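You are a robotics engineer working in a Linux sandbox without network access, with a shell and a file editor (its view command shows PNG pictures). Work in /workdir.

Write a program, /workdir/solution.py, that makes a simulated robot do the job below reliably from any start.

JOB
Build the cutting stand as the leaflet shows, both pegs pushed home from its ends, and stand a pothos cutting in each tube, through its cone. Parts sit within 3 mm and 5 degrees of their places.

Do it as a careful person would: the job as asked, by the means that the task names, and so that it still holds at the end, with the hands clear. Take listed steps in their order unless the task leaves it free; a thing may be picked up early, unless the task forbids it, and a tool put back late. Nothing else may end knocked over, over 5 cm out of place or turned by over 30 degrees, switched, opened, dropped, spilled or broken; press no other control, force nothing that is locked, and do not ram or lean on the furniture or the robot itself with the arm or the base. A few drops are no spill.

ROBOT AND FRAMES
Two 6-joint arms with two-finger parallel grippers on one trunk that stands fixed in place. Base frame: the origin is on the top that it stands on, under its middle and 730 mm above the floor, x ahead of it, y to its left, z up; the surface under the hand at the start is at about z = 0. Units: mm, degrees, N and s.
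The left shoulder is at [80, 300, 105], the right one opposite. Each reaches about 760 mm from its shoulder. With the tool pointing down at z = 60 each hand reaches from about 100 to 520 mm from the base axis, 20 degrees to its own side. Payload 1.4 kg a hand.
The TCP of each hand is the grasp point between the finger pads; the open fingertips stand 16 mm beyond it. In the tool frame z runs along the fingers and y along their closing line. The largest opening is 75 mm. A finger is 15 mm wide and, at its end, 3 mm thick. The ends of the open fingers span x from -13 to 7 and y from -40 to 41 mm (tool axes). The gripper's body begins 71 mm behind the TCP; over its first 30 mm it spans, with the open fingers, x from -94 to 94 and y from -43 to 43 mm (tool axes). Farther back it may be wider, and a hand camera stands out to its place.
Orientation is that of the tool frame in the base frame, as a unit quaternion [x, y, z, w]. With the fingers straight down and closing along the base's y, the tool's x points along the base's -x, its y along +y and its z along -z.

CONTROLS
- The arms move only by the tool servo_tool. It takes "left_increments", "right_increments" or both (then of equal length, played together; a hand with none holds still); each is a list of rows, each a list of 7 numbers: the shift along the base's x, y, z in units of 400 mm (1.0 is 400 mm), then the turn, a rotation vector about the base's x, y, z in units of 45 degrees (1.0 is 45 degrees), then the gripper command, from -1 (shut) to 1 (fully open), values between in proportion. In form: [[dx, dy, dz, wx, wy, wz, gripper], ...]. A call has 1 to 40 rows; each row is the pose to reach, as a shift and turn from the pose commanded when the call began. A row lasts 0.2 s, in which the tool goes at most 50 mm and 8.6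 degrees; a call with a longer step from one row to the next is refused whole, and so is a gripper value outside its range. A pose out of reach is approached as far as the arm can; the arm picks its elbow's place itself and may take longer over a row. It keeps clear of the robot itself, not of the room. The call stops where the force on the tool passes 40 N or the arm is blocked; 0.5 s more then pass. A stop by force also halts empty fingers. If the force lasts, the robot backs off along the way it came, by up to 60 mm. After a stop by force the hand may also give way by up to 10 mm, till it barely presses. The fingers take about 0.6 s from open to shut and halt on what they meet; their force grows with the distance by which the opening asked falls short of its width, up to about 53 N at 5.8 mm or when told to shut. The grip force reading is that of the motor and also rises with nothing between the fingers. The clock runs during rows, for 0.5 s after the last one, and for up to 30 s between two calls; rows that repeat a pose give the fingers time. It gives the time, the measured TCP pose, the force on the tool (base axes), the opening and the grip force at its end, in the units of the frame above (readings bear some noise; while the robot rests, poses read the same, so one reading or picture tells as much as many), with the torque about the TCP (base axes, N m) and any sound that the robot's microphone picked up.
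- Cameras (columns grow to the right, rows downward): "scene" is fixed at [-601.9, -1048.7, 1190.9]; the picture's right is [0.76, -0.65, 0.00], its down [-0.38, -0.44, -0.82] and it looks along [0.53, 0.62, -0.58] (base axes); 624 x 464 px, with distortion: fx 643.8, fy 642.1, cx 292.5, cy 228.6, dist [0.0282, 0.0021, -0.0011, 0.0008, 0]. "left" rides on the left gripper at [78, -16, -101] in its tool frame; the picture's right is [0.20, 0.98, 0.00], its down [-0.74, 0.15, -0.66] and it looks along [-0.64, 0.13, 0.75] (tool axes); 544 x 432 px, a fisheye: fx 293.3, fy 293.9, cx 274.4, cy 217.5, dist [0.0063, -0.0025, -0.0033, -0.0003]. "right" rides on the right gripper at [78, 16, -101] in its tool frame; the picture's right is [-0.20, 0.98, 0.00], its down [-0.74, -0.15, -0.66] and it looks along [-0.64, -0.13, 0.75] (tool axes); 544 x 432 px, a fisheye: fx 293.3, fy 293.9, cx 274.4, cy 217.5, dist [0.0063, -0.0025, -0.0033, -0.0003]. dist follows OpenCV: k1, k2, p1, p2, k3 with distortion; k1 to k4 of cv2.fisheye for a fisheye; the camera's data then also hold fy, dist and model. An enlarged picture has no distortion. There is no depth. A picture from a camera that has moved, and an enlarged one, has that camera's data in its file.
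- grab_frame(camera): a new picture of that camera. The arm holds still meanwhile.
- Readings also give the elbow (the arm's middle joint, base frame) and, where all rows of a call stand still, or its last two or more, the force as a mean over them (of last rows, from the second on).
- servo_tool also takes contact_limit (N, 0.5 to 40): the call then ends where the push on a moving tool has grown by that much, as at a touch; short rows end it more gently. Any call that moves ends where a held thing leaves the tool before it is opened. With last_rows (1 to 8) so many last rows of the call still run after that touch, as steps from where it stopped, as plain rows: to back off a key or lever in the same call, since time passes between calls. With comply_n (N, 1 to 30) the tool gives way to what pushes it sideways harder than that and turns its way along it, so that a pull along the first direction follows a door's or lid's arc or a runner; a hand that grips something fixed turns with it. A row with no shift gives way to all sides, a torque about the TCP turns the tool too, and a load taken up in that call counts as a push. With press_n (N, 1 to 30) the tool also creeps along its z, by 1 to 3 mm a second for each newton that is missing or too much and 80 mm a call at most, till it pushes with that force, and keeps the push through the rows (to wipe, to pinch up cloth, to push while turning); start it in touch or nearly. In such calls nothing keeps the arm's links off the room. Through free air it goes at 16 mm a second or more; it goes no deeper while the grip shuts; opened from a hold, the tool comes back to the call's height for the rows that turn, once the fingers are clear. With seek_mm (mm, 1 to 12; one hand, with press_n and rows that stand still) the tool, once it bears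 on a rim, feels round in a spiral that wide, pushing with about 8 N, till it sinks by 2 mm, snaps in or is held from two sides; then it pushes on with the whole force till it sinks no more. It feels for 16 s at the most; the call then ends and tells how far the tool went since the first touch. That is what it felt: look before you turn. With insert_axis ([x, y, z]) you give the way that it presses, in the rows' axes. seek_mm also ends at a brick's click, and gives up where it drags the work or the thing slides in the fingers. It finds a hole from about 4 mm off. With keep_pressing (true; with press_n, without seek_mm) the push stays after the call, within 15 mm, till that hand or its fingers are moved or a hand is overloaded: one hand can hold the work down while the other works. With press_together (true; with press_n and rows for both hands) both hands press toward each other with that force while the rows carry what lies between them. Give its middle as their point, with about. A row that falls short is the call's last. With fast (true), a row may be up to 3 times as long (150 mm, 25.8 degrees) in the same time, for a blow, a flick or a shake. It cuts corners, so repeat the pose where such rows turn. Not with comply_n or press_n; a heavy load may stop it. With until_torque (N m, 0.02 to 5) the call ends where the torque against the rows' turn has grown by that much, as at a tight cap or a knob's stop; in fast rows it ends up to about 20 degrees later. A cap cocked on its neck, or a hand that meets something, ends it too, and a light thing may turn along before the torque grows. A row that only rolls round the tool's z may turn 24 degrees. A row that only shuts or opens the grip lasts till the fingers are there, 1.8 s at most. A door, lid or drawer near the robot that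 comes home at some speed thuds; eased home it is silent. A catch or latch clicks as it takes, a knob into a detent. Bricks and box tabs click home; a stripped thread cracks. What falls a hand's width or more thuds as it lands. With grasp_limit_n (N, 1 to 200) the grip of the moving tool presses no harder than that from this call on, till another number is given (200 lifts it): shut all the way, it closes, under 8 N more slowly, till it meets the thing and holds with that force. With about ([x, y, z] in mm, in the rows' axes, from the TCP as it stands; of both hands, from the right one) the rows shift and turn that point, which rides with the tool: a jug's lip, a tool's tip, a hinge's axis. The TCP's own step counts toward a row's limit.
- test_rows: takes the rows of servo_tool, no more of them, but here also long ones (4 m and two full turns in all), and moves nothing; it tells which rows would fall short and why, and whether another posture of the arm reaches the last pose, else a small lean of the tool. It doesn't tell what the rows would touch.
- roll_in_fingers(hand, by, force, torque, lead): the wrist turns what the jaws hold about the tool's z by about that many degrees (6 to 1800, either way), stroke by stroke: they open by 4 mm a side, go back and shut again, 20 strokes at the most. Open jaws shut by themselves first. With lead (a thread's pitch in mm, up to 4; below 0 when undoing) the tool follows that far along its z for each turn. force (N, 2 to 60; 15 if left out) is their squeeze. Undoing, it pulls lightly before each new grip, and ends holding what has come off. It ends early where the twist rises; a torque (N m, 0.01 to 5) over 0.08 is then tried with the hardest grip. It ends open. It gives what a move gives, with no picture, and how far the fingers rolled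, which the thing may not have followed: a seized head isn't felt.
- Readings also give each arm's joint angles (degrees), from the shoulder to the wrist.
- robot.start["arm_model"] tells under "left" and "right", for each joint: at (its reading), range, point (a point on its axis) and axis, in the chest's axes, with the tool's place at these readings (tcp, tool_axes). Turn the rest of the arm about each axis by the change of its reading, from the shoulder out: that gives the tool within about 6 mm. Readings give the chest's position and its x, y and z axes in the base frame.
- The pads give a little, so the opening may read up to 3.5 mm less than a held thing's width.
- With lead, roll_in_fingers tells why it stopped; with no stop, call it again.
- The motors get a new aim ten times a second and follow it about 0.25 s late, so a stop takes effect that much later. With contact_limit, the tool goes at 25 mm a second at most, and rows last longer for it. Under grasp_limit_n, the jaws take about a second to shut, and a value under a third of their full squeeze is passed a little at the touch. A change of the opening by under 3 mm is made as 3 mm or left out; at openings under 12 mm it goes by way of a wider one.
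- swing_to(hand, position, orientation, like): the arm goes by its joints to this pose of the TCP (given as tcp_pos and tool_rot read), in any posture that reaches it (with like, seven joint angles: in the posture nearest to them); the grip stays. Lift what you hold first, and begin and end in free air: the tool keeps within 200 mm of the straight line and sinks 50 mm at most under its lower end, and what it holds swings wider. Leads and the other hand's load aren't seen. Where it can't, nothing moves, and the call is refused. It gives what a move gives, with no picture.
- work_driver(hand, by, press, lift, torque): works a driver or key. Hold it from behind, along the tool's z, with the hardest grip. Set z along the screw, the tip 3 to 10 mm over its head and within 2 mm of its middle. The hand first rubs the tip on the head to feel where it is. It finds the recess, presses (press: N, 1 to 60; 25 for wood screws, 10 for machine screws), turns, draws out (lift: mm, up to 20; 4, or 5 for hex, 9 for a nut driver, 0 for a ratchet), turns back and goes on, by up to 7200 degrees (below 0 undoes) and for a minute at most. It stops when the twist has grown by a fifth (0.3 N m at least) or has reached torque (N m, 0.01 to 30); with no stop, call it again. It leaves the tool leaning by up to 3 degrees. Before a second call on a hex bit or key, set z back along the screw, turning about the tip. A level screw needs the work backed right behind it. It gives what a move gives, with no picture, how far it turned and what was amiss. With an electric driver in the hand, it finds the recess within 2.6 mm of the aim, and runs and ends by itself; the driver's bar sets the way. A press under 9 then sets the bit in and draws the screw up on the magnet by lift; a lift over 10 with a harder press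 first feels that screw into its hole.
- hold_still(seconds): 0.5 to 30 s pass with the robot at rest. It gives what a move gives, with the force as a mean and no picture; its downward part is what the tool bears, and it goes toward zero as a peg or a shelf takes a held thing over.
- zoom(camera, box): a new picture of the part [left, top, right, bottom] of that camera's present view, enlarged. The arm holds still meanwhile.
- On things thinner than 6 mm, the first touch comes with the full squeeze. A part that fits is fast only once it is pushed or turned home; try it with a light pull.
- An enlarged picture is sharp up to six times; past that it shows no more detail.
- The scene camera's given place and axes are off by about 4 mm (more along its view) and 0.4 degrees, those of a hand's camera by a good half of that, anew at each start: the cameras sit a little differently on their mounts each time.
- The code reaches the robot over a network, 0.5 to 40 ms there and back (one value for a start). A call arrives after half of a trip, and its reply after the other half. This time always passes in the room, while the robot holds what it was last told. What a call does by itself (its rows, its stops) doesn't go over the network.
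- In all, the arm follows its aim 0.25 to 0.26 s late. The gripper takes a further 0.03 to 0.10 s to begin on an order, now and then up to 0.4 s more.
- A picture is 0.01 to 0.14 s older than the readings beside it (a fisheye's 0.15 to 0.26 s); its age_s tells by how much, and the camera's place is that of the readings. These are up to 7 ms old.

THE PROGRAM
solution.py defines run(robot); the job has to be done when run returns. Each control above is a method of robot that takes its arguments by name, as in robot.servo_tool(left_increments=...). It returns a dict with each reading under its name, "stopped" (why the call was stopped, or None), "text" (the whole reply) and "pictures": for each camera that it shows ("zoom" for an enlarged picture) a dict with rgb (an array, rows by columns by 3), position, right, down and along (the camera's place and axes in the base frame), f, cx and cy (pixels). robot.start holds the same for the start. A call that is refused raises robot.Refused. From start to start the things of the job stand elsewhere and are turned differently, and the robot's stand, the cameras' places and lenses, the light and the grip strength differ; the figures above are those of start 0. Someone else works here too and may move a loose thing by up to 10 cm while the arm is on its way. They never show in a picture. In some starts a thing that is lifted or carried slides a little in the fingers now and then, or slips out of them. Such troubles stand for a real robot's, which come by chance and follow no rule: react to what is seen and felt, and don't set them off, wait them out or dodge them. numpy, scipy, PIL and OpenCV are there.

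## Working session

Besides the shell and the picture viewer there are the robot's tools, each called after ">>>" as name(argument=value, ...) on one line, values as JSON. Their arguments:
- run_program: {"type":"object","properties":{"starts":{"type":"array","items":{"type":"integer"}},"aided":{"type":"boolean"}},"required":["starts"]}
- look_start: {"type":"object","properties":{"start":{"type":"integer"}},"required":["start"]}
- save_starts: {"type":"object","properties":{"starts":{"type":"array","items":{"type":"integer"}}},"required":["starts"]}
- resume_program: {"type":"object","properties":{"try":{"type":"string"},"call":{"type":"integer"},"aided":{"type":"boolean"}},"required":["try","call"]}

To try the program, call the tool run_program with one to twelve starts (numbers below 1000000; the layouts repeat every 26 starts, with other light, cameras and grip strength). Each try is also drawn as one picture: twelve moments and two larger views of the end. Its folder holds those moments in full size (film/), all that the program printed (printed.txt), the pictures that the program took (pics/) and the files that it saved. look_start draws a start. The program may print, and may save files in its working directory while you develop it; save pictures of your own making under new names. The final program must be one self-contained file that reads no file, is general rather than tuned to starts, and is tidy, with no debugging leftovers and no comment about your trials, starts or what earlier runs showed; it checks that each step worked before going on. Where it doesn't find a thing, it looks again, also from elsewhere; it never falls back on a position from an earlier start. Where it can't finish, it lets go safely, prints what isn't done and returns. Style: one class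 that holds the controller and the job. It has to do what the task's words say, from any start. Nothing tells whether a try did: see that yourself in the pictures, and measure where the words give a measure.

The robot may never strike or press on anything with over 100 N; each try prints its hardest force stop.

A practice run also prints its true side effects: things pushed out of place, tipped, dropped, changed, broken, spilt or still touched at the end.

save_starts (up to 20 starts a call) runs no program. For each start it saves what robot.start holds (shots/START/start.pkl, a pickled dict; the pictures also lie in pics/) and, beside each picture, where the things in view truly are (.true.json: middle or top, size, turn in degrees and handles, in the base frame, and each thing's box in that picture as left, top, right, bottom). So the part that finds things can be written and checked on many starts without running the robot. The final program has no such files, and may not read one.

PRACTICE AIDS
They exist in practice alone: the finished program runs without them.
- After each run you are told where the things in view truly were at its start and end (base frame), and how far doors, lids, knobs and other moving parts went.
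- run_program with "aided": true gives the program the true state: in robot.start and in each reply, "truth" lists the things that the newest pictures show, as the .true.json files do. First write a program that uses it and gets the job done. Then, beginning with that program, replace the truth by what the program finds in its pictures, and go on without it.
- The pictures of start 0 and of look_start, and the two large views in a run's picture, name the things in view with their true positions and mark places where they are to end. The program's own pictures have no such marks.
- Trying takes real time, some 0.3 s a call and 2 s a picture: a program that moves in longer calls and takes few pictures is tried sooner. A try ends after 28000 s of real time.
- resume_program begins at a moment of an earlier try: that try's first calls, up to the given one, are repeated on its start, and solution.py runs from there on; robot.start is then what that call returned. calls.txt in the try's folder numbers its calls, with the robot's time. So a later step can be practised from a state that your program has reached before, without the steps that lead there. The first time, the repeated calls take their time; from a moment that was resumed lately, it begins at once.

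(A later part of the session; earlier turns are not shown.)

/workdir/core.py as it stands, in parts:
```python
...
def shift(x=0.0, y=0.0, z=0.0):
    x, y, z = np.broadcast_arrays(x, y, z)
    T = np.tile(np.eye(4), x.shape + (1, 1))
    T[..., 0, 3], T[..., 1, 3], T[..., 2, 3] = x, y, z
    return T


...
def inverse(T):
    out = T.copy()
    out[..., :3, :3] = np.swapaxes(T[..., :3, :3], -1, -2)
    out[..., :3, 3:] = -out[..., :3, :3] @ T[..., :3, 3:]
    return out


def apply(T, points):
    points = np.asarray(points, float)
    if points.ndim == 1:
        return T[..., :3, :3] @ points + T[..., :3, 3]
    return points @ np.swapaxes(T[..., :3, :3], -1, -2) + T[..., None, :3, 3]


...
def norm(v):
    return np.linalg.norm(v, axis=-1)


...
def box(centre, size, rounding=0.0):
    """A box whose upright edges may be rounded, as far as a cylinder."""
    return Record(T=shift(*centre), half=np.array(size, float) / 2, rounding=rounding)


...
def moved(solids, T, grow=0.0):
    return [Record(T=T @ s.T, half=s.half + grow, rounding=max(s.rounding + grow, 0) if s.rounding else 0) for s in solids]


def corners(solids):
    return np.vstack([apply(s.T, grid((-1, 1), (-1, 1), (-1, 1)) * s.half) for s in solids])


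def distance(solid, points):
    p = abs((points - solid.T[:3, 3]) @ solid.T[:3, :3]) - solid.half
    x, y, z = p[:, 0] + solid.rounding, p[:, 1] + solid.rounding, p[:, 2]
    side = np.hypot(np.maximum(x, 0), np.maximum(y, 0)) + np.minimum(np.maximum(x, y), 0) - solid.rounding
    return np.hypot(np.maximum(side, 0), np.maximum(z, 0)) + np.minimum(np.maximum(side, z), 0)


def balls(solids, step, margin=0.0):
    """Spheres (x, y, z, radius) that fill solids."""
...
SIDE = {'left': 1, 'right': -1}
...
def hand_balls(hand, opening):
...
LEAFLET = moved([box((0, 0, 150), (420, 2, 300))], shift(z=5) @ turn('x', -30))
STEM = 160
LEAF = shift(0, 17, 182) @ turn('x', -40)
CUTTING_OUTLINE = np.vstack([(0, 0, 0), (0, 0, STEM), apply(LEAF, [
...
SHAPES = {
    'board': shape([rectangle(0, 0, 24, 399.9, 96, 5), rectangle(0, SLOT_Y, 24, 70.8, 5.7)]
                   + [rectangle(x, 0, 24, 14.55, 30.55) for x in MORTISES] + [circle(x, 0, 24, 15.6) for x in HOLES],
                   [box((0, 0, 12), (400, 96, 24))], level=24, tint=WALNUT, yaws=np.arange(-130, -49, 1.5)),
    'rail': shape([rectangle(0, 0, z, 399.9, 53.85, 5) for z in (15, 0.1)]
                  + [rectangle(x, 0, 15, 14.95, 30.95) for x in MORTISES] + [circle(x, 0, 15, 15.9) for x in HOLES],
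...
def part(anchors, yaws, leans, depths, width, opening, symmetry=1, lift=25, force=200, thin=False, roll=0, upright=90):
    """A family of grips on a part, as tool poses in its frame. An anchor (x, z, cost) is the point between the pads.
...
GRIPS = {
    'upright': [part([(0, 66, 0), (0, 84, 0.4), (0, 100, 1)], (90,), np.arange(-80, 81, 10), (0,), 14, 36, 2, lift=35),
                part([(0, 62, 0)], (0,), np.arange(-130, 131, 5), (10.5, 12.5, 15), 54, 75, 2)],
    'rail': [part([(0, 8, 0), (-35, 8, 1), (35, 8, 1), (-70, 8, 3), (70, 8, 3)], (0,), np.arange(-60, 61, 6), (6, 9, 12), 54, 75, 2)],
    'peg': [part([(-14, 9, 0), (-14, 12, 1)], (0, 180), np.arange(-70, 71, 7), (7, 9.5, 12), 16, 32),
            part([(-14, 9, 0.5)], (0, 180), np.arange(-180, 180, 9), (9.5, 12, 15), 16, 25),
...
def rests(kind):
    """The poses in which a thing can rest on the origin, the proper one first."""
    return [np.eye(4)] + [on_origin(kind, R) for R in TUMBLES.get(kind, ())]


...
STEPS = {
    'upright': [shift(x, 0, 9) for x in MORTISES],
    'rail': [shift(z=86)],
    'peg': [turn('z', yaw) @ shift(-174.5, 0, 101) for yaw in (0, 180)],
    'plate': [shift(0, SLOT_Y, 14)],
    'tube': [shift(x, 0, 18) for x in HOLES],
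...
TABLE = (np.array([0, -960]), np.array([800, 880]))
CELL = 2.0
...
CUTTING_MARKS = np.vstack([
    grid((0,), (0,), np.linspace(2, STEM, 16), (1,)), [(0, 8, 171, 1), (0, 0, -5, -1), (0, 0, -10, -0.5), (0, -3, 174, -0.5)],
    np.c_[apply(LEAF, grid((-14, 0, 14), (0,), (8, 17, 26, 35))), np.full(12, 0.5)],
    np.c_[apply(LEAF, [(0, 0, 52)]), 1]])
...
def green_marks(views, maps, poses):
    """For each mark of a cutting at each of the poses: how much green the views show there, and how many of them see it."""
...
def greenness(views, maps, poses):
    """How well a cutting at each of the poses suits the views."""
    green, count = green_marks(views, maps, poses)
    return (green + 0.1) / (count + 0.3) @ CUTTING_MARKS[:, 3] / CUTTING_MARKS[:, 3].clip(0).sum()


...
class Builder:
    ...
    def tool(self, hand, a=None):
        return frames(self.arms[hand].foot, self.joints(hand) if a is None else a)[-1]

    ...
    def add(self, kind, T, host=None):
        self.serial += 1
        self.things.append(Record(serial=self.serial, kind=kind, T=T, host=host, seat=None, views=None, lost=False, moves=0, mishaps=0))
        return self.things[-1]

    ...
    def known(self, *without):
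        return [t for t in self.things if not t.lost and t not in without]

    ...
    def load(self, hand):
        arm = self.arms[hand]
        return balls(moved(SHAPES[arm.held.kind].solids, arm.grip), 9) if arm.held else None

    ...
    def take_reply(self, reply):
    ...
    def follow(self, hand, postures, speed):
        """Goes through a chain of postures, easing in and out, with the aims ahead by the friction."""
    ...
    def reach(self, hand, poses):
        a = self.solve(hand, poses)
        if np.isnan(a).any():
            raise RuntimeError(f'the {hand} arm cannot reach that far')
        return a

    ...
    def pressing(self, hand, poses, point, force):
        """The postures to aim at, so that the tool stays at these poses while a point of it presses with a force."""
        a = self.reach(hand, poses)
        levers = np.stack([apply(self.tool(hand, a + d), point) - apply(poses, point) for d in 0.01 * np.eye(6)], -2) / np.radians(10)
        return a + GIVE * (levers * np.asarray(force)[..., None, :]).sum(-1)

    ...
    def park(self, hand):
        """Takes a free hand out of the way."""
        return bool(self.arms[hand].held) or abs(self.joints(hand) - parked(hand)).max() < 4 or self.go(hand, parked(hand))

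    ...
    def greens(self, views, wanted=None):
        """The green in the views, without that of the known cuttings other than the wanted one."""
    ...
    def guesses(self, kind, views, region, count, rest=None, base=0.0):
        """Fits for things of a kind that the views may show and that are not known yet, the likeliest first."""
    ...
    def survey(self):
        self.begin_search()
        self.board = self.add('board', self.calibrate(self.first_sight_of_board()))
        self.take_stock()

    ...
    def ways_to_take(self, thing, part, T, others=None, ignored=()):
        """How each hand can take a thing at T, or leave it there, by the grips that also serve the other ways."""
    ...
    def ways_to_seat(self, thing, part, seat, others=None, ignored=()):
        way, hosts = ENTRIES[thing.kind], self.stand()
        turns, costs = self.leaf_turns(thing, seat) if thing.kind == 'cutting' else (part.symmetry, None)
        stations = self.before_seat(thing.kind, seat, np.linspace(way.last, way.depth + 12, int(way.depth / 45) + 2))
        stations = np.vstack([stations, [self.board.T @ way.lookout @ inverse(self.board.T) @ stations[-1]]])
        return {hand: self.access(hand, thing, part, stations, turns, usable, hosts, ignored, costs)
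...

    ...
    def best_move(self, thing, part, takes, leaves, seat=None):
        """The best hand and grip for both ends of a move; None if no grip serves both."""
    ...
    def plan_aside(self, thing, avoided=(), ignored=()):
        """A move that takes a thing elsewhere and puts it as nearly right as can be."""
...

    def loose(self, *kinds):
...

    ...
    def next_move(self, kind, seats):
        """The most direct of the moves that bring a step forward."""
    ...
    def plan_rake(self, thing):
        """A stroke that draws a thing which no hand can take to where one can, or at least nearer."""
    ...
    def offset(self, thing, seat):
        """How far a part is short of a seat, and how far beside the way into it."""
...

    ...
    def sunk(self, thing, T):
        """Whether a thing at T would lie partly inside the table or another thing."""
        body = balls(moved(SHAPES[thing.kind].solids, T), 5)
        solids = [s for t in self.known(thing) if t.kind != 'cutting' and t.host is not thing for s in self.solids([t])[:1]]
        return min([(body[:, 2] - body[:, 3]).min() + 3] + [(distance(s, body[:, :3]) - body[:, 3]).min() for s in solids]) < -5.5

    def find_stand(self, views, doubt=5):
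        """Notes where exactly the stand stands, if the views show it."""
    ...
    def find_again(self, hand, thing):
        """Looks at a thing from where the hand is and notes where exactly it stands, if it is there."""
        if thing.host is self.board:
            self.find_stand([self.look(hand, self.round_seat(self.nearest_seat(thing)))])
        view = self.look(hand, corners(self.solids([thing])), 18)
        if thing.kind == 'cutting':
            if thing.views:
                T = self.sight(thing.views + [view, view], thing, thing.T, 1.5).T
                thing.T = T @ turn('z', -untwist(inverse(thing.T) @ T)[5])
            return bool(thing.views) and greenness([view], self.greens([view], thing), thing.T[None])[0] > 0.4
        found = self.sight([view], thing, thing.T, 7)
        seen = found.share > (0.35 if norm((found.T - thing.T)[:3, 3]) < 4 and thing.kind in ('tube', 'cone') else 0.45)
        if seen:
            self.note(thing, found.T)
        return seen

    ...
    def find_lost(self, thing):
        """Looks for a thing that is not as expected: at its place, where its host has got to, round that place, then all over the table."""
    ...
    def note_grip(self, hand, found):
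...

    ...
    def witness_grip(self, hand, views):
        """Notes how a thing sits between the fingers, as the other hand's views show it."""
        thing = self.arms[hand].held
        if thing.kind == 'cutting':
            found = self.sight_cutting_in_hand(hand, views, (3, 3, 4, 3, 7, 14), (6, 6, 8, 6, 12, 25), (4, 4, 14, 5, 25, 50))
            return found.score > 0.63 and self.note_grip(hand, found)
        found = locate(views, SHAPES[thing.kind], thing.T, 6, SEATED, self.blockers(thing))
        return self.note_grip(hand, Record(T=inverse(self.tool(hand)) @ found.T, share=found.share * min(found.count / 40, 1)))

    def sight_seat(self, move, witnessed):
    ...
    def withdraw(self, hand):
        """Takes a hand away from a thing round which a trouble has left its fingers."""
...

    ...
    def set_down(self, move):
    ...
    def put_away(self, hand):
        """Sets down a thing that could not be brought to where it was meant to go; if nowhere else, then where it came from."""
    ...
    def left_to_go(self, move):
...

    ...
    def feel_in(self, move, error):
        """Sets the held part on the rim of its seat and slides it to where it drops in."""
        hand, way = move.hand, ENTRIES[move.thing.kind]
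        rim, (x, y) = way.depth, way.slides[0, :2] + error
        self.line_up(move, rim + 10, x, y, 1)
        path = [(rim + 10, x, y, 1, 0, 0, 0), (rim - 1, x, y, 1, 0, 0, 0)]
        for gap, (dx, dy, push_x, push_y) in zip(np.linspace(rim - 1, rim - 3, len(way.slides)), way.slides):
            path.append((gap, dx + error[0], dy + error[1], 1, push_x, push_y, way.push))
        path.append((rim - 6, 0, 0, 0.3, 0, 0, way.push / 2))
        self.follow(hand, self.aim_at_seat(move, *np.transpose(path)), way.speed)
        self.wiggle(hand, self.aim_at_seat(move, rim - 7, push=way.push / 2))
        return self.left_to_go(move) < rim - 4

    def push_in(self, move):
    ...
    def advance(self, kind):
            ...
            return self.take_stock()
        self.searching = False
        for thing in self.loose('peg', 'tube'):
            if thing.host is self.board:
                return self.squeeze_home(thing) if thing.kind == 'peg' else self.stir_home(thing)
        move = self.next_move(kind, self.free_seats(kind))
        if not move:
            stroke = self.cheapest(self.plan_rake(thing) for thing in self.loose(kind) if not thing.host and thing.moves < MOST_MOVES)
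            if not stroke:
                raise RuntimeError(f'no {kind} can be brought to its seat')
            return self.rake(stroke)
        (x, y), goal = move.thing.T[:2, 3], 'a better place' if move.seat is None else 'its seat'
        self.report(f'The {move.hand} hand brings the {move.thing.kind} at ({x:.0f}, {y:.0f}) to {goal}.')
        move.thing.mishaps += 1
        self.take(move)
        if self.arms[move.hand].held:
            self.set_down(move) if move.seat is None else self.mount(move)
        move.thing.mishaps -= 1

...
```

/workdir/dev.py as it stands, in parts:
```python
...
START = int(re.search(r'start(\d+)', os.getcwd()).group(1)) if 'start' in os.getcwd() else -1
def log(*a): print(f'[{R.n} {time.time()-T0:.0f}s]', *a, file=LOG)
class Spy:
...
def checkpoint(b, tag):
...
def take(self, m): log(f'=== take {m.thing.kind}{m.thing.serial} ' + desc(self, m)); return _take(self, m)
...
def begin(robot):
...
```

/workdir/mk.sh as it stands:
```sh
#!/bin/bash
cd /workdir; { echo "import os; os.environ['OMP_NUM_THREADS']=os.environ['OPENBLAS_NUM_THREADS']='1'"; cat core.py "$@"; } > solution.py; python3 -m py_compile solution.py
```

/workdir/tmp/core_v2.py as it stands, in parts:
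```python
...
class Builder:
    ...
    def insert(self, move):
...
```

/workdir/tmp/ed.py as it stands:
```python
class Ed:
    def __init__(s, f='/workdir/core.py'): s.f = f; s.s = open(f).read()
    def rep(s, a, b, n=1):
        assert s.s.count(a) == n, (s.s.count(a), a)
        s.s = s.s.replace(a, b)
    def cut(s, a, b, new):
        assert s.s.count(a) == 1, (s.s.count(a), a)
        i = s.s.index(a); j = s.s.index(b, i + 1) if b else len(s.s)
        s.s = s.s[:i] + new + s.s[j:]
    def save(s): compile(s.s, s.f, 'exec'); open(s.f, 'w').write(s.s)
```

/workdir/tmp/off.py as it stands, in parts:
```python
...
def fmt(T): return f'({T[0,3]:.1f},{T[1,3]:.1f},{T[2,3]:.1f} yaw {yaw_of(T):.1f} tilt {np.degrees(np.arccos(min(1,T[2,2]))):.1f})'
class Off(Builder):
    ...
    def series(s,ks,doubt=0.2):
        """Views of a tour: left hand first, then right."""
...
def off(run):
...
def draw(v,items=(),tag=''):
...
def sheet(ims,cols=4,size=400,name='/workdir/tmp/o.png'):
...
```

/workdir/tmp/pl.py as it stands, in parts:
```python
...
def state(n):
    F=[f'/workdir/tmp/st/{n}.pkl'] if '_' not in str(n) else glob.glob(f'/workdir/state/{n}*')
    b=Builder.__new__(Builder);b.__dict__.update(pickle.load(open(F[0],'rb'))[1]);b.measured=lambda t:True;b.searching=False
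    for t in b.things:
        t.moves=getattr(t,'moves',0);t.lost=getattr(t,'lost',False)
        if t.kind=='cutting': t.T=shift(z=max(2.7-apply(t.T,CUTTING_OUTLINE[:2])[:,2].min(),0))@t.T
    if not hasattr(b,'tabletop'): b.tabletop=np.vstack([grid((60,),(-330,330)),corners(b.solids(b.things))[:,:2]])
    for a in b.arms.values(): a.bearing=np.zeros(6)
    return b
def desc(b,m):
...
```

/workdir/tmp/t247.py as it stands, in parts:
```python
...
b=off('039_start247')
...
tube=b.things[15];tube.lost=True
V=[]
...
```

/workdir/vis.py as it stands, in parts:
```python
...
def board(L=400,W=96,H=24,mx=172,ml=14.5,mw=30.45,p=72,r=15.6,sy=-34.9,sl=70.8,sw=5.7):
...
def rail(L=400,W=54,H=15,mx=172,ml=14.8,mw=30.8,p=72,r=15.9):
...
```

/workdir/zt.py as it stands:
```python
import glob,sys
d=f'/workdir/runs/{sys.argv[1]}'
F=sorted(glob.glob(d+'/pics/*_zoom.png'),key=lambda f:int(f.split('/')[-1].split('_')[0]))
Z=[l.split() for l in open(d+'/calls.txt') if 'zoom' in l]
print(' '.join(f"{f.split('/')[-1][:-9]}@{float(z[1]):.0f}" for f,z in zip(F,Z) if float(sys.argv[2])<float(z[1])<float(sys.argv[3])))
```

View /workdir/tmp/o.png

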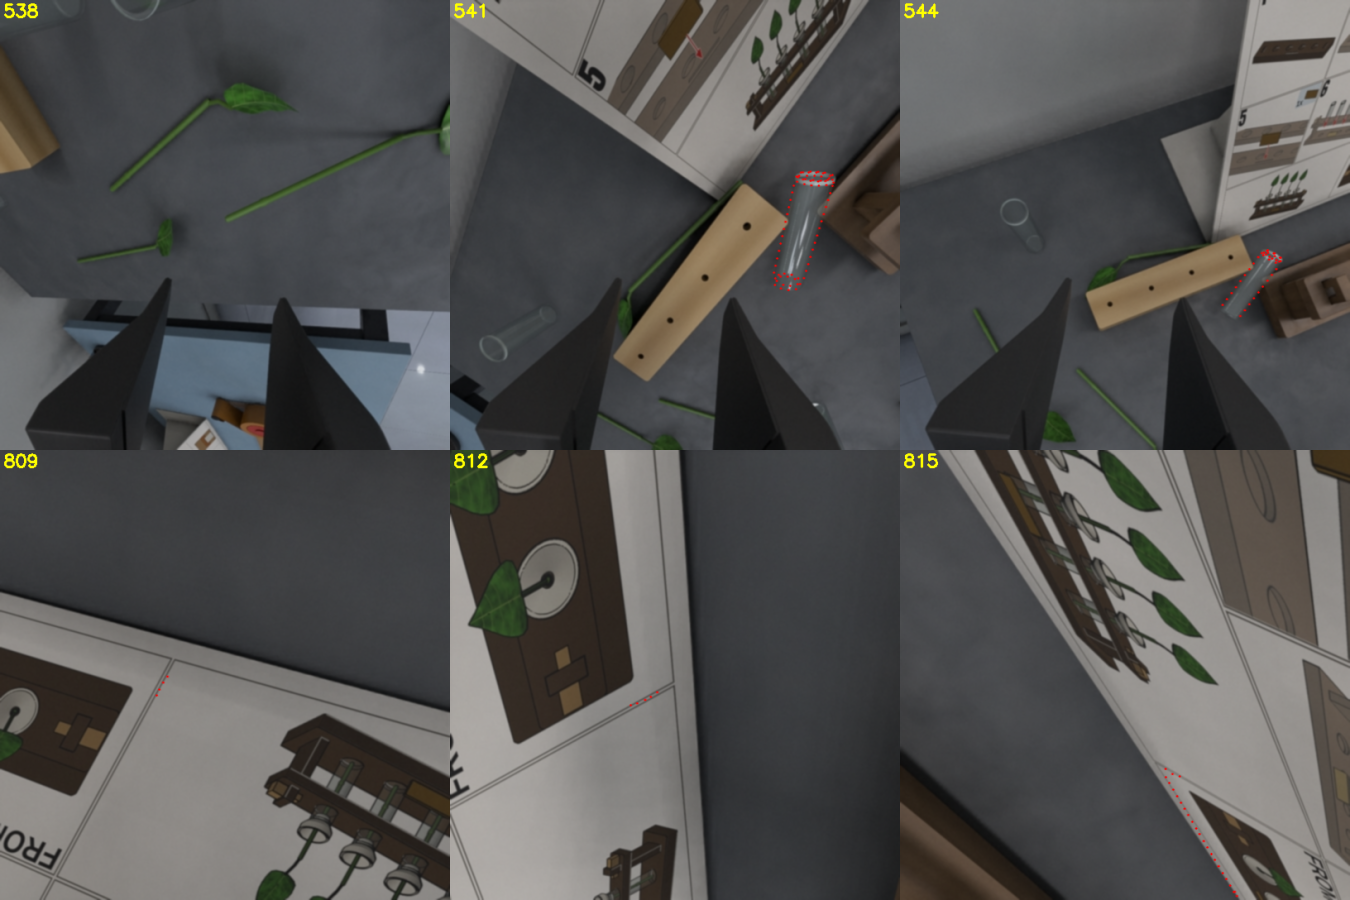

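```bash
cd /workdir && cat > tmp/e42.py <<'EOF'
import sys; sys.path.insert(0,'/workdir/tmp')
from ed import Ed
e=Ed()
e.rep('''        """Whether a thing at T would lie partly inside the table or another thing."""
        body = balls(moved(SHAPES[thing.kind].solids, T), 5)
        solids = [s for t in self.known(thing) if t.kind != 'cutting' and t.host is not thing for s in self.solids([t])[:1]]
''','''        """Whether a thing at T would lie partly inside the table or another thing, or under the leaflet."""
        body = balls(moved(SHAPES[thing.kind].solids, T), 5)
        solids = [s for t in self.known(thing) if t.kind != 'cutting' and t.host is not thing
                  for s in moved(UNDER_LEAFLET if t.kind == 'leaflet' else SHAPES[t.kind].solids[:1], t.T)]
''')
e.rep('''STEM = 160
''','''UNDER_LEAFLET = moved([box((0, 40, 0), (420, 80, 300))], LEAFLET[0].T)
STEM = 160
''')
# a hidden cutting is not a missing one
e.rep('''            return bool(thing.views) and greenness([view], self.greens([view], thing), thing.T[None])[0] > 0.4
''','''            green, count = np.concatenate(green_marks([view], self.greens([view], thing), thing.T[None])) @ CUTTING_MARKS[:, 3].clip(0)
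            return bool(thing.views) and green + 1 > 0.4 * count
''')
# guards for tight fits
e.rep('''        return self.left_to_go(move) < rim - 4
''','''        gap, aside = self.offset(move.thing, move.seat)
        return gap < rim - 4 and aside < 12
''')
e.rep('''        return self.note_grip(hand, Record(T=inverse(self.tool(hand)) @ found.T, share=found.share * min(found.count / 40, 1)))
''','''        share = found.share * min(found.count / 40, 1) * (norm((found.T - thing.T)[:3, 3]) < 10)
        return self.note_grip(hand, Record(T=inverse(self.tool(hand)) @ found.T, share=share))
''')
e.rep("np.arange(-70, 71, 7), (7, 9.5, 12), 16, 32),","np.arange(-70, 71, 7), (7, 9.5, 12), 16, 32, upright=45),")
e.rep('''            if not stroke:
                raise RuntimeError(f'no {kind} can be brought to its seat')
''','''            if not stroke:
                for thing in self.loose(kind):
                    thing.lost, thing.views = True, None
                raise RuntimeError(f'no {kind} can be brought to its seat')
''')
e.save()
EOF
python3 tmp/e42.py; grep -n "cutting step\|step:" runs/039_start249/printed.txt runs/039_start255/printed.txt runs/039_start252/printed.txt | cut -c1-140 | head -30; cat runs/039_start252/printed.txt | head; cd tmp; sed -i 's/for a in b.arms.values(): a.bearing=np.zeros(6)/for a in b.arms.values(): a.bearing=np.zeros(6);a.exit=None/' pl.py; cat > t247d.py <<'EOF'
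from t247 import *
import pl
b.measured=lambda t:True;b.searching=False
for a in b.arms.values(): a.exit=None
tube.T=shift(z=3)@pickle.load(open('T247.pkl','rb'));tube.lost=False
b.things=[t for t in b.things if t.kind!='cutting']
t0=time.time();print(pl.desc(b,b.plan_aside(tube)),time.time()-t0)
for p in GRIPS['tube']: print({h:w.cost.min() for h,w in b.ways_to_take(tube,p,tube.T).items()})
print(b.plan_rake(tube))
EOF
python3 t247d.py | tail -4
```

```text
runs/039_start249/printed.txt:19: 2138 s  cutting step: the fingers missed the cutting
runs/039_start249/printed.txt:23: 2657 s  cutting step: the cutting is not where it was
runs/039_start249/printed.txt:25: 2724 s  cutting step: the cutting is not where it was
runs/039_start249/printed.txt:27: 2783 s  cutting step: the cutting is not where it was
runs/039_start249/printed.txt:29: 2842 s  cutting step: the cutting is not where it was
runs/039_start249/printed.txt:31: 2905 s  cutting step: the cutting is not where it was
runs/039_start249/printed.txt:33: 2975 s  cutting step: the cutting is not where it was
runs/039_start249/printed.txt:35: 3031 s  cutting step: the cutting is not where it was
runs/039_start255/printed.txt:6:  932 s  peg step: the peg is not home yet
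runs/039_start255/printed.txt:7: 1422 s  peg step: the peg cannot be found
runs/039_start255/printed.txt:8: 2004 s  peg step: the peg cannot be found
runs/039_start255/printed.txt:9: 2428 s  peg step: the peg cannot be found
runs/039_start255/printed.txt:10: 2886 s  peg step: the peg cannot be found
runs/039_start255/printed.txt:11: 3345 s  peg step: no peg can be brought to its seat
runs/039_start255/printed.txt:12: 3345 s  peg step: no peg can be brought to its seat
runs/039_start255/printed.txt:13: 3345 s  peg step: no peg can be brought to its seat
runs/039_start255/printed.txt:14: 3345 s  peg step: no peg can be brought to its seat
runs/039_start255/printed.txt:15: 3345 s  peg step: no peg can be brought to its seat
runs/039_start255/printed.txt:16: 3345 s  peg step: no peg can be brought to its seat
runs/039_start252/printed.txt:5:  656 s  rail step: the rail slipped out of the right hand
runs/039_start252/printed.txt:6:  758 s  rail step: no rail can be brought to its seat
runs/039_start252/printed.txt:7:  758 s  rail step: no rail can be brought to its seat
runs/039_start252/printed.txt:8:  758 s  rail step: no rail can be brought to its seat
runs/039_start252/printed.txt:9:  758 s  rail step: no rail can be brought to its seat
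runs/039_start252/printed.txt:10:  758 s  rail step: no rail can be brought to its seat
runs/039_start252/printed.txt:11:  758 s  rail step: no rail can be brought to its seat
runs/039_start252/printed.txt:12:  758 s  rail step: no rail can be brought to its seat
runs/039_start252/printed.txt:13:  758 s  rail step: no rail can be brought to its seat
  353 s  The right hand brings the cutting at (272, 84) to a better place.
  448 s  The right hand brings the upright at (517, -628) to its seat.
  538 s  The right hand brings the upright at (517, -568) to its seat.
  623 s  The right hand brings the rail at (278, -251) to its seat.
  656 s  rail step: the rail slipped out of the right hand
  758 s  rail step: no rail can be brought to its seat
  758 s  rail step: no rail can be brought to its seat
  758 s  rail step: no rail can be brought to its seat
  758 s  rail step: no rail can be brought to its seat
  758 s  rail step: no rail can be brought to its seat
tub16(380,264) l1 c10 L70>(322,477) 3.6873955726623535
{'left': np.float64(11.781401143283235), 'right': np.float64(inf)}
{'left': np.float64(5.11656286627147), 'right': np.float64(inf)}
None
```

```bash
cd /workdir && cat > tmp/e43.py <<'EOF'
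import sys; sys.path.insert(0,'/workdir/tmp')
from ed import Ed
e=Ed()
e.rep('''opening=opening, force=force, margin=1,
''','''opening=opening, force=force, margin=1, firm=True,
''')
e.rep('''# The first family of each kind''','''def by_hole(opening):
    """A family of grips on the rail with one finger in a hole; they are not firm enough to seat it."""
    family = part([(x, 7, 4) for x in np.r_[-40:-31:2, 32:41:2]], (0, 180), np.arange(-40, 41, 8), (16,), 14.5, opening, 2)
    family.grips, family.margin, family.firm = shift(y=20) @ family.grips, -np.inf, False
    x, y, z = apply(family.grips, hand_balls('left', opening)[:, :3]).T
    family.cost[(np.hypot(abs(x) - 36, y) * (y < 27) * (z < 16)).max(0) > 13] = np.inf
    return family


# The first family of each kind''')
e.rep('''(6, 9, 12), 54, 75, 2)],
''','''(6, 9, 12), 54, 75, 2),
             by_hole(28)],
''')
e.rep('''            for part in GRIPS[thing.kind]:
                takes = self.ways_to_take(thing, part, thing.T, ignored=ignored)
                yield self.best_move(thing, part, takes, self.ways_to_seat(''','''            for part in (part for part in GRIPS[thing.kind] if part.firm):
                takes = self.ways_to_take(thing, part, thing.T, ignored=ignored)
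                yield self.best_move(thing, part, takes, self.ways_to_seat(''')
e.rep('''np.ones(len(part.grips), bool) for hand in SIDE}''','''np.isfinite(part.cost) for hand in SIDE}''')
e.rep("{hand: np.isfinite(ways[hand].cost) if ways else np.isfinite(part.cost) for hand in SIDE}","{hand: np.isfinite(ways[hand].cost if ways else part.cost) for hand in SIDE}")
e.save()
EOF
python3 tmp/e43.py; cd tmp; cat > t252.py <<'EOF'
from off import *
import pl
f=GRIPS['rail'][1];ok=np.isfinite(f.cost);print(ok.sum(),len(ok));print(sorted({(round(G[0,3]+16*G[0,2]),round(np.degrees(np.arctan2(G[0,2],-G[2,2]))),round(G[1,1])) for G in f.grips[ok]}))
b=off('039_start252');b.measured=lambda t:True;b.searching=False
for a in b.arms.values(): a.exit=None
k=0
for t in b.things:
    if t.kind=='upright': t.seat=STEPS['upright'][k];k+=1;t.T=b.board.T@t.seat;t.host=b.board
    if t.kind=='rail': rail=t
b.things=[t for t in b.things if not(t.kind=='cutting' and abs(t.T[1,3]-84)<20)]
print(fmt(b.board.T),fmt(rail.T))
for dy,dx in ((-85,0),(-80,50),(-77,-30)):
    rail.T=b.board.T@shift(dx,dy);t0=time.time();print(fmt(rail.T),pl.desc(b,b.next_move('rail',STEPS['rail'])),time.time()-t0)
EOF
python3 t252.py
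```

```text
56 220
[(-40, -40, -1), (-40, -32, -1), (-40, -24, -1), (-40, -8, 1), (-40, 0, 1), (-38, -32, -1), (-38, -24, -1), (-38, -16, -1), (-38, 0, 1), (-38, 8, 1), (-38, 16, 1), (-38, 24, 1), (-36, -24, -1), (-36, -16, -1), (-36, 16, 1), (-36, 24, 1), (-34, -24, -1), (-34, -16, -1), (-34, -8, -1), (-34, 0, -1), (-34, 16, 1), (-34, 24, 1), (-34, 32, 1), (-32, 0, -1), (-32, 8, -1), (-32, 24, 1), (-32, 32, 1), (-32, 40, 1), (32, -40, -1), (32, -32, -1), (32, -24, -1), (32, -8, 1), (32, 0, 1), (34, -32, -1), (34, -24, -1), (34, -16, -1), (34, 0, 1), (34, 8, 1), (34, 16, 1), (34, 24, 1), (36, -24, -1), (36, -16, -1), (36, 16, 1), (36, 24, 1), (38, -24, -1), (38, -16, -1), (38, -8, -1), (38, 0, -1), (38, 16, 1), (38, 24, 1), (38, 32, 1), (40, 0, -1), (40, 8, -1), (40, 24, 1), (40, 32, 1), (40, 40, 1)]
(382.5,-260.3,0.0 yaw -90.8 tilt 0.0) (276.6,-249.6,-0.1 yaw -90.3 tilt 0.1)
(297.6,-259.1,0.0 yaw -90.8 tilt 0.0) rai5(298,-259) r1 c11 L0>(252,-404) 4.427626132965088
(301.8,-309.1,0.0 yaw -90.8 tilt 0.0) rai5(302,-309) r1 c11 L0>(237,-248) 4.326092720031738
(306.0,-229.2,0.0 yaw -90.8 tilt 0.0) rai5(306,-229) r1 c11 L0>(257,-277) 4.4481000900268555
```

```bash
cd /workdir && python3 -m py_compile core.py && diff <(cat tmp/core_v11.py) core.py | grep -c '^[<>]'; cmp solution.py tmp/core_v11.py && echo "solution = v11"; head -3 runs/039_start248/calls.txt
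```

```text
109
solution = v11
1 3.6 s servo_tool
2 7.2 s servo_tool
3 11.1 s servo_tool
```

```bash
cd /workdir && cat > dev_c.py <<'EOF'
def creep(self, hand, T):
    out = []
    for push in np.linspace(0, 1, 5):
        self.follow(hand, self.pressing(hand, T[None], (0, 0, 16), (0, 0, -push)), 12)
        out.append((apply(self.tool(hand), (0, 0, 16)) - apply(T, (0, 0, 16))).round(1).tolist())
        if self.tool(hand)[2, 3] < T[2, 3] + 0.8: break
    log('creep', 'goal lowest %.1f' % apply(T, hand_balls(hand, self.arms[hand].opening)[:, :3])[:, 2].min(), out)
Builder.creep = creep
def attempt(b, f):
    try: f(); return True
    except RuntimeError as x:
        log('=== TROUBLE', x); print(x)
        for h in SIDE:
            b.withdraw(h)
            if b.arms[h].held: b.put_away(h)
def run(robot):
    global R
    R = Spy(robot)
    if glob.glob(f'/workdir/state/{START}_*.pkl') and robot.start['time_s'] > 100: b = begin(robot)
    else:
        b = Builder(Record(start=pickle.load(open(f'/workdir/shots/{START}/start.pkl', 'rb')))); b.robot = R; R.n = 1
        b.take_reply(robot.start)
        for a in b.arms.values(): a.spring = np.zeros(6)
        b.survey(); checkpoint(b, 'surveyed')
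    def relay(thing, back):
        if thing.lost: b.find_lost(thing)
        b.searching = False
        m = b.plan_aside(thing)
        if not m: raise RuntimeError('no plan')
        thing.mishaps += 1
        b.take(m); print('took', thing.kind, fmt(thing.T))
        if back: m = b.arms[m.hand].move = Record(**{**vars(m), 'leave': m.take, 'turn': np.eye(4)})
        b.set_down(m)
    far = sorted(b.loose('cutting'), key=lambda t: -min(norm(apply(t.T, (0, 0, 60)) - a.foot[:3, 3]) for a in b.arms.values()))
    for t in (far[0], far[0], far[1], far[0], far[1]):
        if time.time() - T0 < 800: attempt(b, lambda: relay(t, True))
    GRIPS['rail'] = GRIPS['rail'][1:]
    attempt(b, lambda: relay(b.loose('rail')[0], False))
    for h in SIDE: b.park(h)
EOF
./mk.sh dev.py dev_c.py
```

```text
(no output)
```

>>> resume_program(try="039_start248", call=1)

```text
start 248: the program ran to its end; ended at 842 s after 411 calls; force stops 0; side effects: none; picture: runs/041_start248/film.png
truly, at the start (base frame, mm): walnut base board middle [439.0, 46.0, 12.0], turned -87.0 degrees; walnut rail middle [293.0, 44.0, 8.0], turned -90.0 degrees; walnut upright middle [466.0, -231.0, 64.0], turned -91.0 degrees; locking peg middle [162.0, 68.0, 9.0], turned -6.0 degrees; walnut upright middle [465.0, -291.0, 64.0], turned -91.0 degrees; locking peg middle [309.0, -193.0, 9.0], turned -173.0 degrees; brass name plate middle [464.0, -366.0, 28.0], turned -91.0 degrees; glass tube middle [343.0, 286.0, 53.0], turned 157.0 degrees; ceramic cone middle [129.0, 8.0, 15.0], turned -118.0 degrees; pothos cutting middle [199.0, 437.0, 15.0], turned -154.0 degrees; glass tube middle [287.0, 344.0, 53.0], turned -60.0 degrees; ceramic cone middle [314.0, -255.0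, 15.0], turned -7.0 degrees; pothos cutting middle [385.0, 556.0, 15.0], turned 124.0 degrees; glass tube middle [676.0, 487.0, 53.0], turned 25.0 degrees; ceramic cone middle [623.0, -362.0, 15.0], turned 152.0 degrees; pothos cutting middle [560.0, 306.0, 14.0], turned -59.0 degrees
truly, at the end (base frame, mm): walnut base board middle [439.0, 46.0, 12.0], turned -87.0 degrees; walnut rail middle [259.0, 36.0, 8.0], turned -94.0 degrees; walnut upright middle [466.0, -231.0, 64.0], turned -91.0 degrees; locking peg middle [162.0, 68.0, 9.0], turned -6.0 degrees; walnut upright middle [465.0, -291.0, 64.0], turned -91.0 degrees; locking peg middle [309.0, -193.0, 9.0], turned -173.0 degrees; brass name plate middle [464.0, -366.0, 28.0], turned -91.0 degrees; glass tube middle [343.0, 286.0, 53.0], turned 157.0 degrees; ceramic cone middle [129.0, 8.0, 15.0], turned -118.0 degrees; pothos cutting middle [199.0, 437.0, 15.0], turned -154.0 degrees; glass tube middle [287.0, 344.0, 53.0], turned -60.0 degrees; ceramic cone middle [314.0, -255.0, 15.0], turned -7.0 degrees; pothos cutting middle [385.0, 556.0, 15.0], turned 124.0 degrees; glass tube middle [676.0, 487.0, 53.0], turned 25.0 degrees; ceramic cone middle [623.0, -362.0, 15.0], turned 152.0 degrees; pothos cutting middle [564.0, 303.0, 14.0], turned -60.0 degrees
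the fingers missed the cutting
took cutting (619.0,411.6,32.8 yaw -175.5 tilt 90.5)
took cutting (470.9,229.1,52.6 yaw -59.6 tilt 86.9)
took cutting (616.6,412.6,28.6 yaw -176.4 tilt 89.8)
took cutting (475.2,223.4,56.5 yaw -59.0 tilt 86.5)
took rail (294.2,40.5,22.6 yaw -90.6 tilt 1.4)
```

```bash
cd /workdir && cp tmp/core_v11.py solution.py; grep -v "settle\|fit_cutting\|locate\|warmth" runs/041_start248/log.txt | sed -n '/CHECKPOINT/,$p' | cut -c1-260
```

```text
[175 268s] CHECKPOINT surveyed call 175 248_316.3
[188 290s] === take cutting21 (616.1,408.4,2.7 yaw 152.9 tilt 84.9) left[0] cost 5.5 RELAY (435.5,373.1,5.0 yaw -175.1 tilt 84.0) tcp [-11.   8. 130.] lean 90 a [ 29.  52.  59.  39.   6. -68.]
[189 292s] set_fingers left 22 -> 22.0 force 0.2
[200 312s] creep goal lowest 3.4 [[3.7, 3.2, 9.2], [-2.8, -1.3, -0.0]]
[202 313s] set_fingers left 4.7 -> 3.8 force 0.2
[202 313s] === TROUBLE the fingers missed the cutting
[204 315s] set_fingers left 22 -> 22.0 force 0.1
[219 336s] find_lost === cutting21 loose host None (616.5,411.4,4.3 yaw -175.7 tilt 90.6)
[219 339s] === take cutting21 (616.5,411.4,4.3 yaw -175.7 tilt 90.6) left[1] cost 13.6 RELAY (176.6,109.5,5.0 yaw 158.7 tilt 90.0) tcp [-8. 14. 63.] lean 105 a [  9.  62.  43.  60. -13.  95.]
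[220 341s] set_fingers left 15 -> 14.8 force 0.0
[236 367s] creep goal lowest -2.0 [[0.5, 0.4, 4.7], [0.1, 0.4, 3.5], [-0.1, -0.1, 1.2], [-0.3, -0.2, 0.8], [-0.6, -0.1, 1.0]]
[237 369s] set_fingers left 4.7 -> 5.7 force 0.1
[238 369s] set_fingers left 8.696004605764385 -> 9.1 force 0.1
[239 371s] set_fingers left 4.7 -> 4.6 force 2.6
[240 372s] set_fingers left 10.693239364616476 -> 10.6 force 0.0
[241 374s] set_fingers left 4.7 -> 4.9 force 0.0
[242 375s] set_fingers left 9.278509584534605 -> 9.9 force 0.0
[243 376s] set_fingers left 4.7 -> 4.6 force 2.4
[244 378s] set_fingers left 10.79944996163143 -> 10.3 force 0.1
[245 379s] set_fingers left 4.7 -> 4.9 force 1.2
[246 380s] set_fingers left 10.754202134722082 -> 11.0 force 0.0
[247 381s] set_fingers left 4.7 -> 4.6 force 3.5
[249 384s] green_share 1.00 marks 8
[251 386s] green_share 1.00 marks 8
[257 400s] set_fingers left 15 -> 15.2 force 0.0
[259 404s] set_down === cutting21 LOST host None (616.5,411.4,4.3 yaw -175.7 tilt 90.6)
[271 421s] === take cutting23 (472.5,227.4,26.0 yaw -59.4 tilt 86.9) left[0] cost 5.1 RELAY (195.2,327.3,5.5 yaw -27.7 tilt 80.0) tcp [ -4.  -1. 129.] lean 105 a [  2.  50.  56.  52.   6. -27.]
[272 422s] set_fingers left 22 -> 22.4 force 0.0
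[284 445s] creep goal lowest 16.8 [[3.8, -0.3, 7.4], [-3.9, -0.4, -1.5]]
[286 448s] set_fingers left 4.7 -> 4.9 force 1.6
[287 449s] set_fingers left 8.96291064145882 -> 8.0 force 0.0
[288 450s] REPLY servo_tool tcp [581.6, 296.6, 32.9] [167.4, -586.1, 381.3] {'grasp_limit_n': 200} stopped in row 3 (left hand): the held thing left the tool; the commanded pose is now the measured one ['stopped in row 3 (left hand): the held thing left the to
[288 450s] set_fingers left 4.7 -> 4.9 force 3.1
[290 454s] green_share 1.00 marks 8
[292 456s] green_share 1.00 marks 8
[297 467s] set_fingers left 22 -> 21.7 force 0.0
[299 471s] set_down === cutting23 LOST host None (472.5,227.4,26.0 yaw -59.4 tilt 86.9)
[313 491s] find_lost === cutting21 loose host None (614.6,412.0,4.2 yaw -176.6 tilt 90.5)
[313 493s] === take cutting21 (614.6,412.0,4.2 yaw -176.6 tilt 90.5) left[1] cost 12.8 RELAY (198.1,106.7,5.3 yaw 160.1 tilt 90.0) tcp [-9. 12. 15.] lean 90 a [ 9. 60. 43. 63.  2. 96.]
[314 496s] set_fingers left 15 -> 14.4 force 0.0
[330 524s] creep goal lowest -1.9 [[-0.8, -0.4, 1.5], [-0.5, -0.4, 1.7], [-0.7, -0.5, 1.5], [-0.6, -0.4, 1.3], [-0.8, -0.5, 1.4]]
[331 530s] set_fingers left 4.7 -> 5.3 force 0.6
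[332 531s] set_fingers left 8.763354619187336 -> 8.4 force 0.0
[333 536s] set_fingers left 4.7 -> 4.9 force 0.7
[334 538s] set_fingers left 8.437199563477975 -> 8.0 force 0.1
[335 539s] set_fingers left 4.7 -> 4.6 force 3.7
[337 542s] green_share 1.00 marks 8
[339 544s] green_share 1.00 marks 12
[345 558s] set_fingers left 15 -> 15.6 force 0.1
[347 562s] set_down === cutting21 LOST host None (614.6,412.0,4.2 yaw -176.6 tilt 90.5)
[360 577s] find_lost === cutting23 loose host None (472.1,227.6,25.8 yaw -59.2 tilt 86.6)
[360 579s] === take cutting23 (472.1,227.6,25.8 yaw -59.2 tilt 86.6) left[0] cost 6.3 RELAY (213.5,423.0,5.0 yaw -97.5 tilt 79.0) tcp [ -4.  -0. 129.] lean 105 a [  7.  44.  71.  37.  21. -28.]
[361 581s] set_fingers left 22 -> 22.4 force 0.1
[372 598s] creep goal lowest 14.8 [[1.6, 0.8, 4.5], [1.0, -0.4, 3.4], [-1.6, 0.2, -3.9]]
[374 606s] set_fingers left 4.7 -> 4.9 force 0.6
[375 607s] set_fingers left 8.808365596421162 -> 8.0 force 0.0
[376 608s] set_fingers left 4.7 -> 4.6 force 3.7
[378 611s] green_share 1.00 marks 6
[380 613s] green_share 1.00 marks 8
[385 625s] set_fingers left 22 -> 21.7 force 0.0
[387 629s] set_down === cutting23 LOST host None (472.1,227.6,25.8 yaw -59.2 tilt 86.6)
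[387 630s] === take rail5 (294.7,39.9,0.2 yaw -90.6 tilt 0.0) right[0] cost 8.5 RELAY (260.7,36.1,0.0 yaw 84.6 tilt 0.0) tcp [ 42. -20.  22.] lean 16 a [ 54.  21. 103.  43. -10. -34.]
[388 632s] set_fingers right 28 -> 27.4 force 0.0
[397 651s] set_fingers right 0 -> 11.8 force 53.1
[399 654s] held pic 47 share 0.60 n 193 slid [-0.2 -0.  -0.5  0.   0.9 -0.1]
[400 656s] held pic 48 share 0.61 n 195 slid [-0.3 -0.  -0.5  0.   0.9 -0.1]
[400 656s] held pic 49 share 0.32 n 102 slid [-4.1 -0.1 -9.2  0.1  4.6 -0.2]
[400 656s] held pic 50 share 0.25 n 80 slid [-8.7 -0.1 -9.9  0.  11.4 -0.3]
[400 657s] held pic 51 share 0.04 n 24 slid [ 0.  -0.  -0.1  0.   0.  -0. ]
[402 661s] held pic 52 share 0.66 n 215 slid [-0.  0. -0.  0. -0. -0.]
[403 662s] held pic 53 share 0.66 n 211 slid [-0.  0. -0.  0. -0. -0.]
[403 662s] held pic 54 share 0.42 n 134 slid [ -4.4   0.  -11.1   0.1   2.7  -0.1]
[403 662s] held pic 55 share 0.33 n 106 slid [ -6.6  -0.2 -10.1   0.    8.3  -0.4]
[403 663s] held pic 56 share 0.22 n 77 slid [-12.5  -0.1  -4.5   0.1  11.3  -0.4]
[408 675s] set_fingers right 28 -> 27.7 force 0.1
[411 680s] set_down === rail5 loose host None (260.6,34.4,-0.1 yaw -95.1 tilt 0.1)
```

```bash
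cd /workdir && cat > tmp/e44.py <<'EOF'
import sys; sys.path.insert(0,'/workdir/tmp')
from ed import Ed
e=Ed()
e.rep('''    def sunk(self, thing, T):
        """Whether a thing at T would lie partly inside the table or another thing, or under the leaflet."""''','''    def rests_at(self, thing, T):
        """Whether a thing could rest at T: not in mid-air, not under the leaflet, and not partly inside the table or another thing."""''')
e.rep("return min([(body[:, 2] - body[:, 3]).min() + 3] + [(distance(s, body[:, :3]) - body[:, 3]).min() for s in solids]) < -5.5",
      "return -5.5 < min([(body[:, 2] - body[:, 3]).min() + 3] + [(distance(s, body[:, :3]) - body[:, 3]).min() for s in solids]) < 16")
e.rep("and self.sunk(thing, found.T):","and not self.rests_at(thing, found.T):")
e.rep('''        self.follow(hand, self.reach(hand, shift(z=-2) @ poses[2:-2]), 20)
''','''        self.creep(hand, shift(z=-2) @ poses[2])
        self.follow(hand, self.reach(hand, shift(z=-2) @ poses[3:-2]), 20)
''')
e.save()
EOF
python3 tmp/e44.py; head -8 runs/039_start255/printed.txt; python3 zt.py 039_start255 760 1430; cd tmp; python3 off.py 039_start255 | grep -v "cone\|cutting"
```

```text
  321 s  The right hand brings the upright at (579, -396) to its seat.
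  420 s  The right hand brings the upright at (564, -338) to its seat.
  489 s  The right hand brings the rail at (220, -19) to its seat.
  671 s  The right hand brings the peg at (239, -346) to its seat.
  790 s  The right hand brings the peg at (332, 34) to its seat.
  932 s  peg step: the peg is not home yet
 1422 s  peg step: the peg cannot be found
 2004 s  peg step: the peg cannot be found
403@790 404@790 408@800 417@816 418@817 421@826 422@826 423@827 426@834 429@842 434@854 446@893 447@893 453@910 463@932 464@933 468@940 480@965 481@965 485@971 488@977 491@985 496@1001 499@1006 503@1016 508@1032 511@1037 514@1041 518@1052 522@1056 528@1076 532@1087 536@1105 539@1109 544@1121 549@1134 552@1139 555@1143 558@1147 561@1151 565@1164 571@1192 574@1195 577@1198 580@1202 583@1210 586@1214 589@1217 592@1220 596@1230 599@1234 602@1237 607@1248 610@1252 613@1256 616@1261 619@1268 622@1272 625@1275 628@1280 631@1284 634@1287 637@1291 640@1295 643@1298 646@1301 651@1343 654@1352 657@1355 660@1362 663@1366 666@1370 670@1383 673@1386 676@1390 679@1396 682@1399 685@1403 688@1406 692@1413 695@1422
1 board (441.5,-69.0,0.0 yaw -91.8 tilt 0.0)
2 leaflet (550.9,-71.7,0.4 yaw -89.8 tilt 0.2)
3 block (518.4,288.8,0.2 yaw -90.2 tilt 0.0)
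4 carton (715.9,-627.5,-0.1 yaw -100.6 tilt 0.1)
5 rack (581.9,-411.6,-0.2 yaw -75.5 tilt 0.0)
6 upright (563.1,-339.0,6.8 yaw -75.5 tilt 0.0)
7 upright (578.1,-397.1,6.8 yaw -75.5 tilt 0.0)
8 plate (596.9,-469.7,11.7 yaw -75.5 tilt 0.0)
13 peg (333.0,32.0,0.2 yaw -148.8 tilt 0.0)
14 tube (376.1,249.5,0.1 yaw -0.0 tilt 0.1)
15 tube (313.3,237.3,-0.0 yaw -0.0 tilt 0.1)
16 tube (196.0,245.1,-0.0 yaw 0.0 tilt 0.1)
17 tube (285.5,322.2,0.1 yaw -0.0 tilt 0.1)
```

```bash
cd /workdir/tmp; cat > t255.py <<'EOF'
from off import *
b=off('039_start255')
b.things=[t for t in b.things if t.kind!='rail']
def seat(t,k): t.seat=STEPS[t.kind][k];t.T=b.board.T@t.seat;t.host=b.board
for k,t in enumerate(b.loose('upright')): seat(t,k)
seat(b.add('rail',np.eye(4)),0);seat(b.add('peg',np.eye(4)),1)
peg=b.loose('peg')[0];peg.T=b.board.T@STEPS['peg'][0];peg.lost=True
A=b.series([485,488,491]);S=b.series([496,499,503,508,511,514,518]);B=b.series([522,528,532]);C=b.series([536,539,544])
if __name__=='__main__':
    print(b.find_stand(A[:1]),fmt(b.board.T),fmt(peg.T))
    sheet([draw(v,[('peg',peg.T)]) for v in A+B+C],3,430)
    body=corners(b.solids([peg]))[:,:2];region=np.maximum(body.min(0)-130,TABLE[0])//CELL*CELL,np.minimum(body.max(0)+130,TABLE[1])
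    for base in (0,24,101):
        for i,rest in enumerate([None]+rests('peg')[1:]):
            print(base,i,[(fmt(f.T),round(float(f.share),2)) for f in b.guesses('peg',A+S,region,1,rest,base) if f.share>0.3])
EOF
time python3 t255.py
```

```text
True (442.4,-68.5,0.3 yaw -91.8 tilt 0.1) (447.1,105.4,101.0 yaw -91.8 tilt 0.0)
0 0 []
0 1 []
0 2 []
0 3 []
0 4 []
24 0 []
24 1 []
24 2 []
24 3 []
24 4 []
101 0 []
101 1 [('(475.3,118.6,111.3 yaw -89.9 tilt 89.1)', 0.51)]
101 2 [('(459.2,118.1,110.9 yaw -88.5 tilt 90.4)', 0.52)]
101 3 []
101 4 [('(467.6,118.6,119.4 yaw -87.3 tilt 179.0)', 0.58)]
real	0m19.254s
user	0m19.102s
sys	0m0.160s
```

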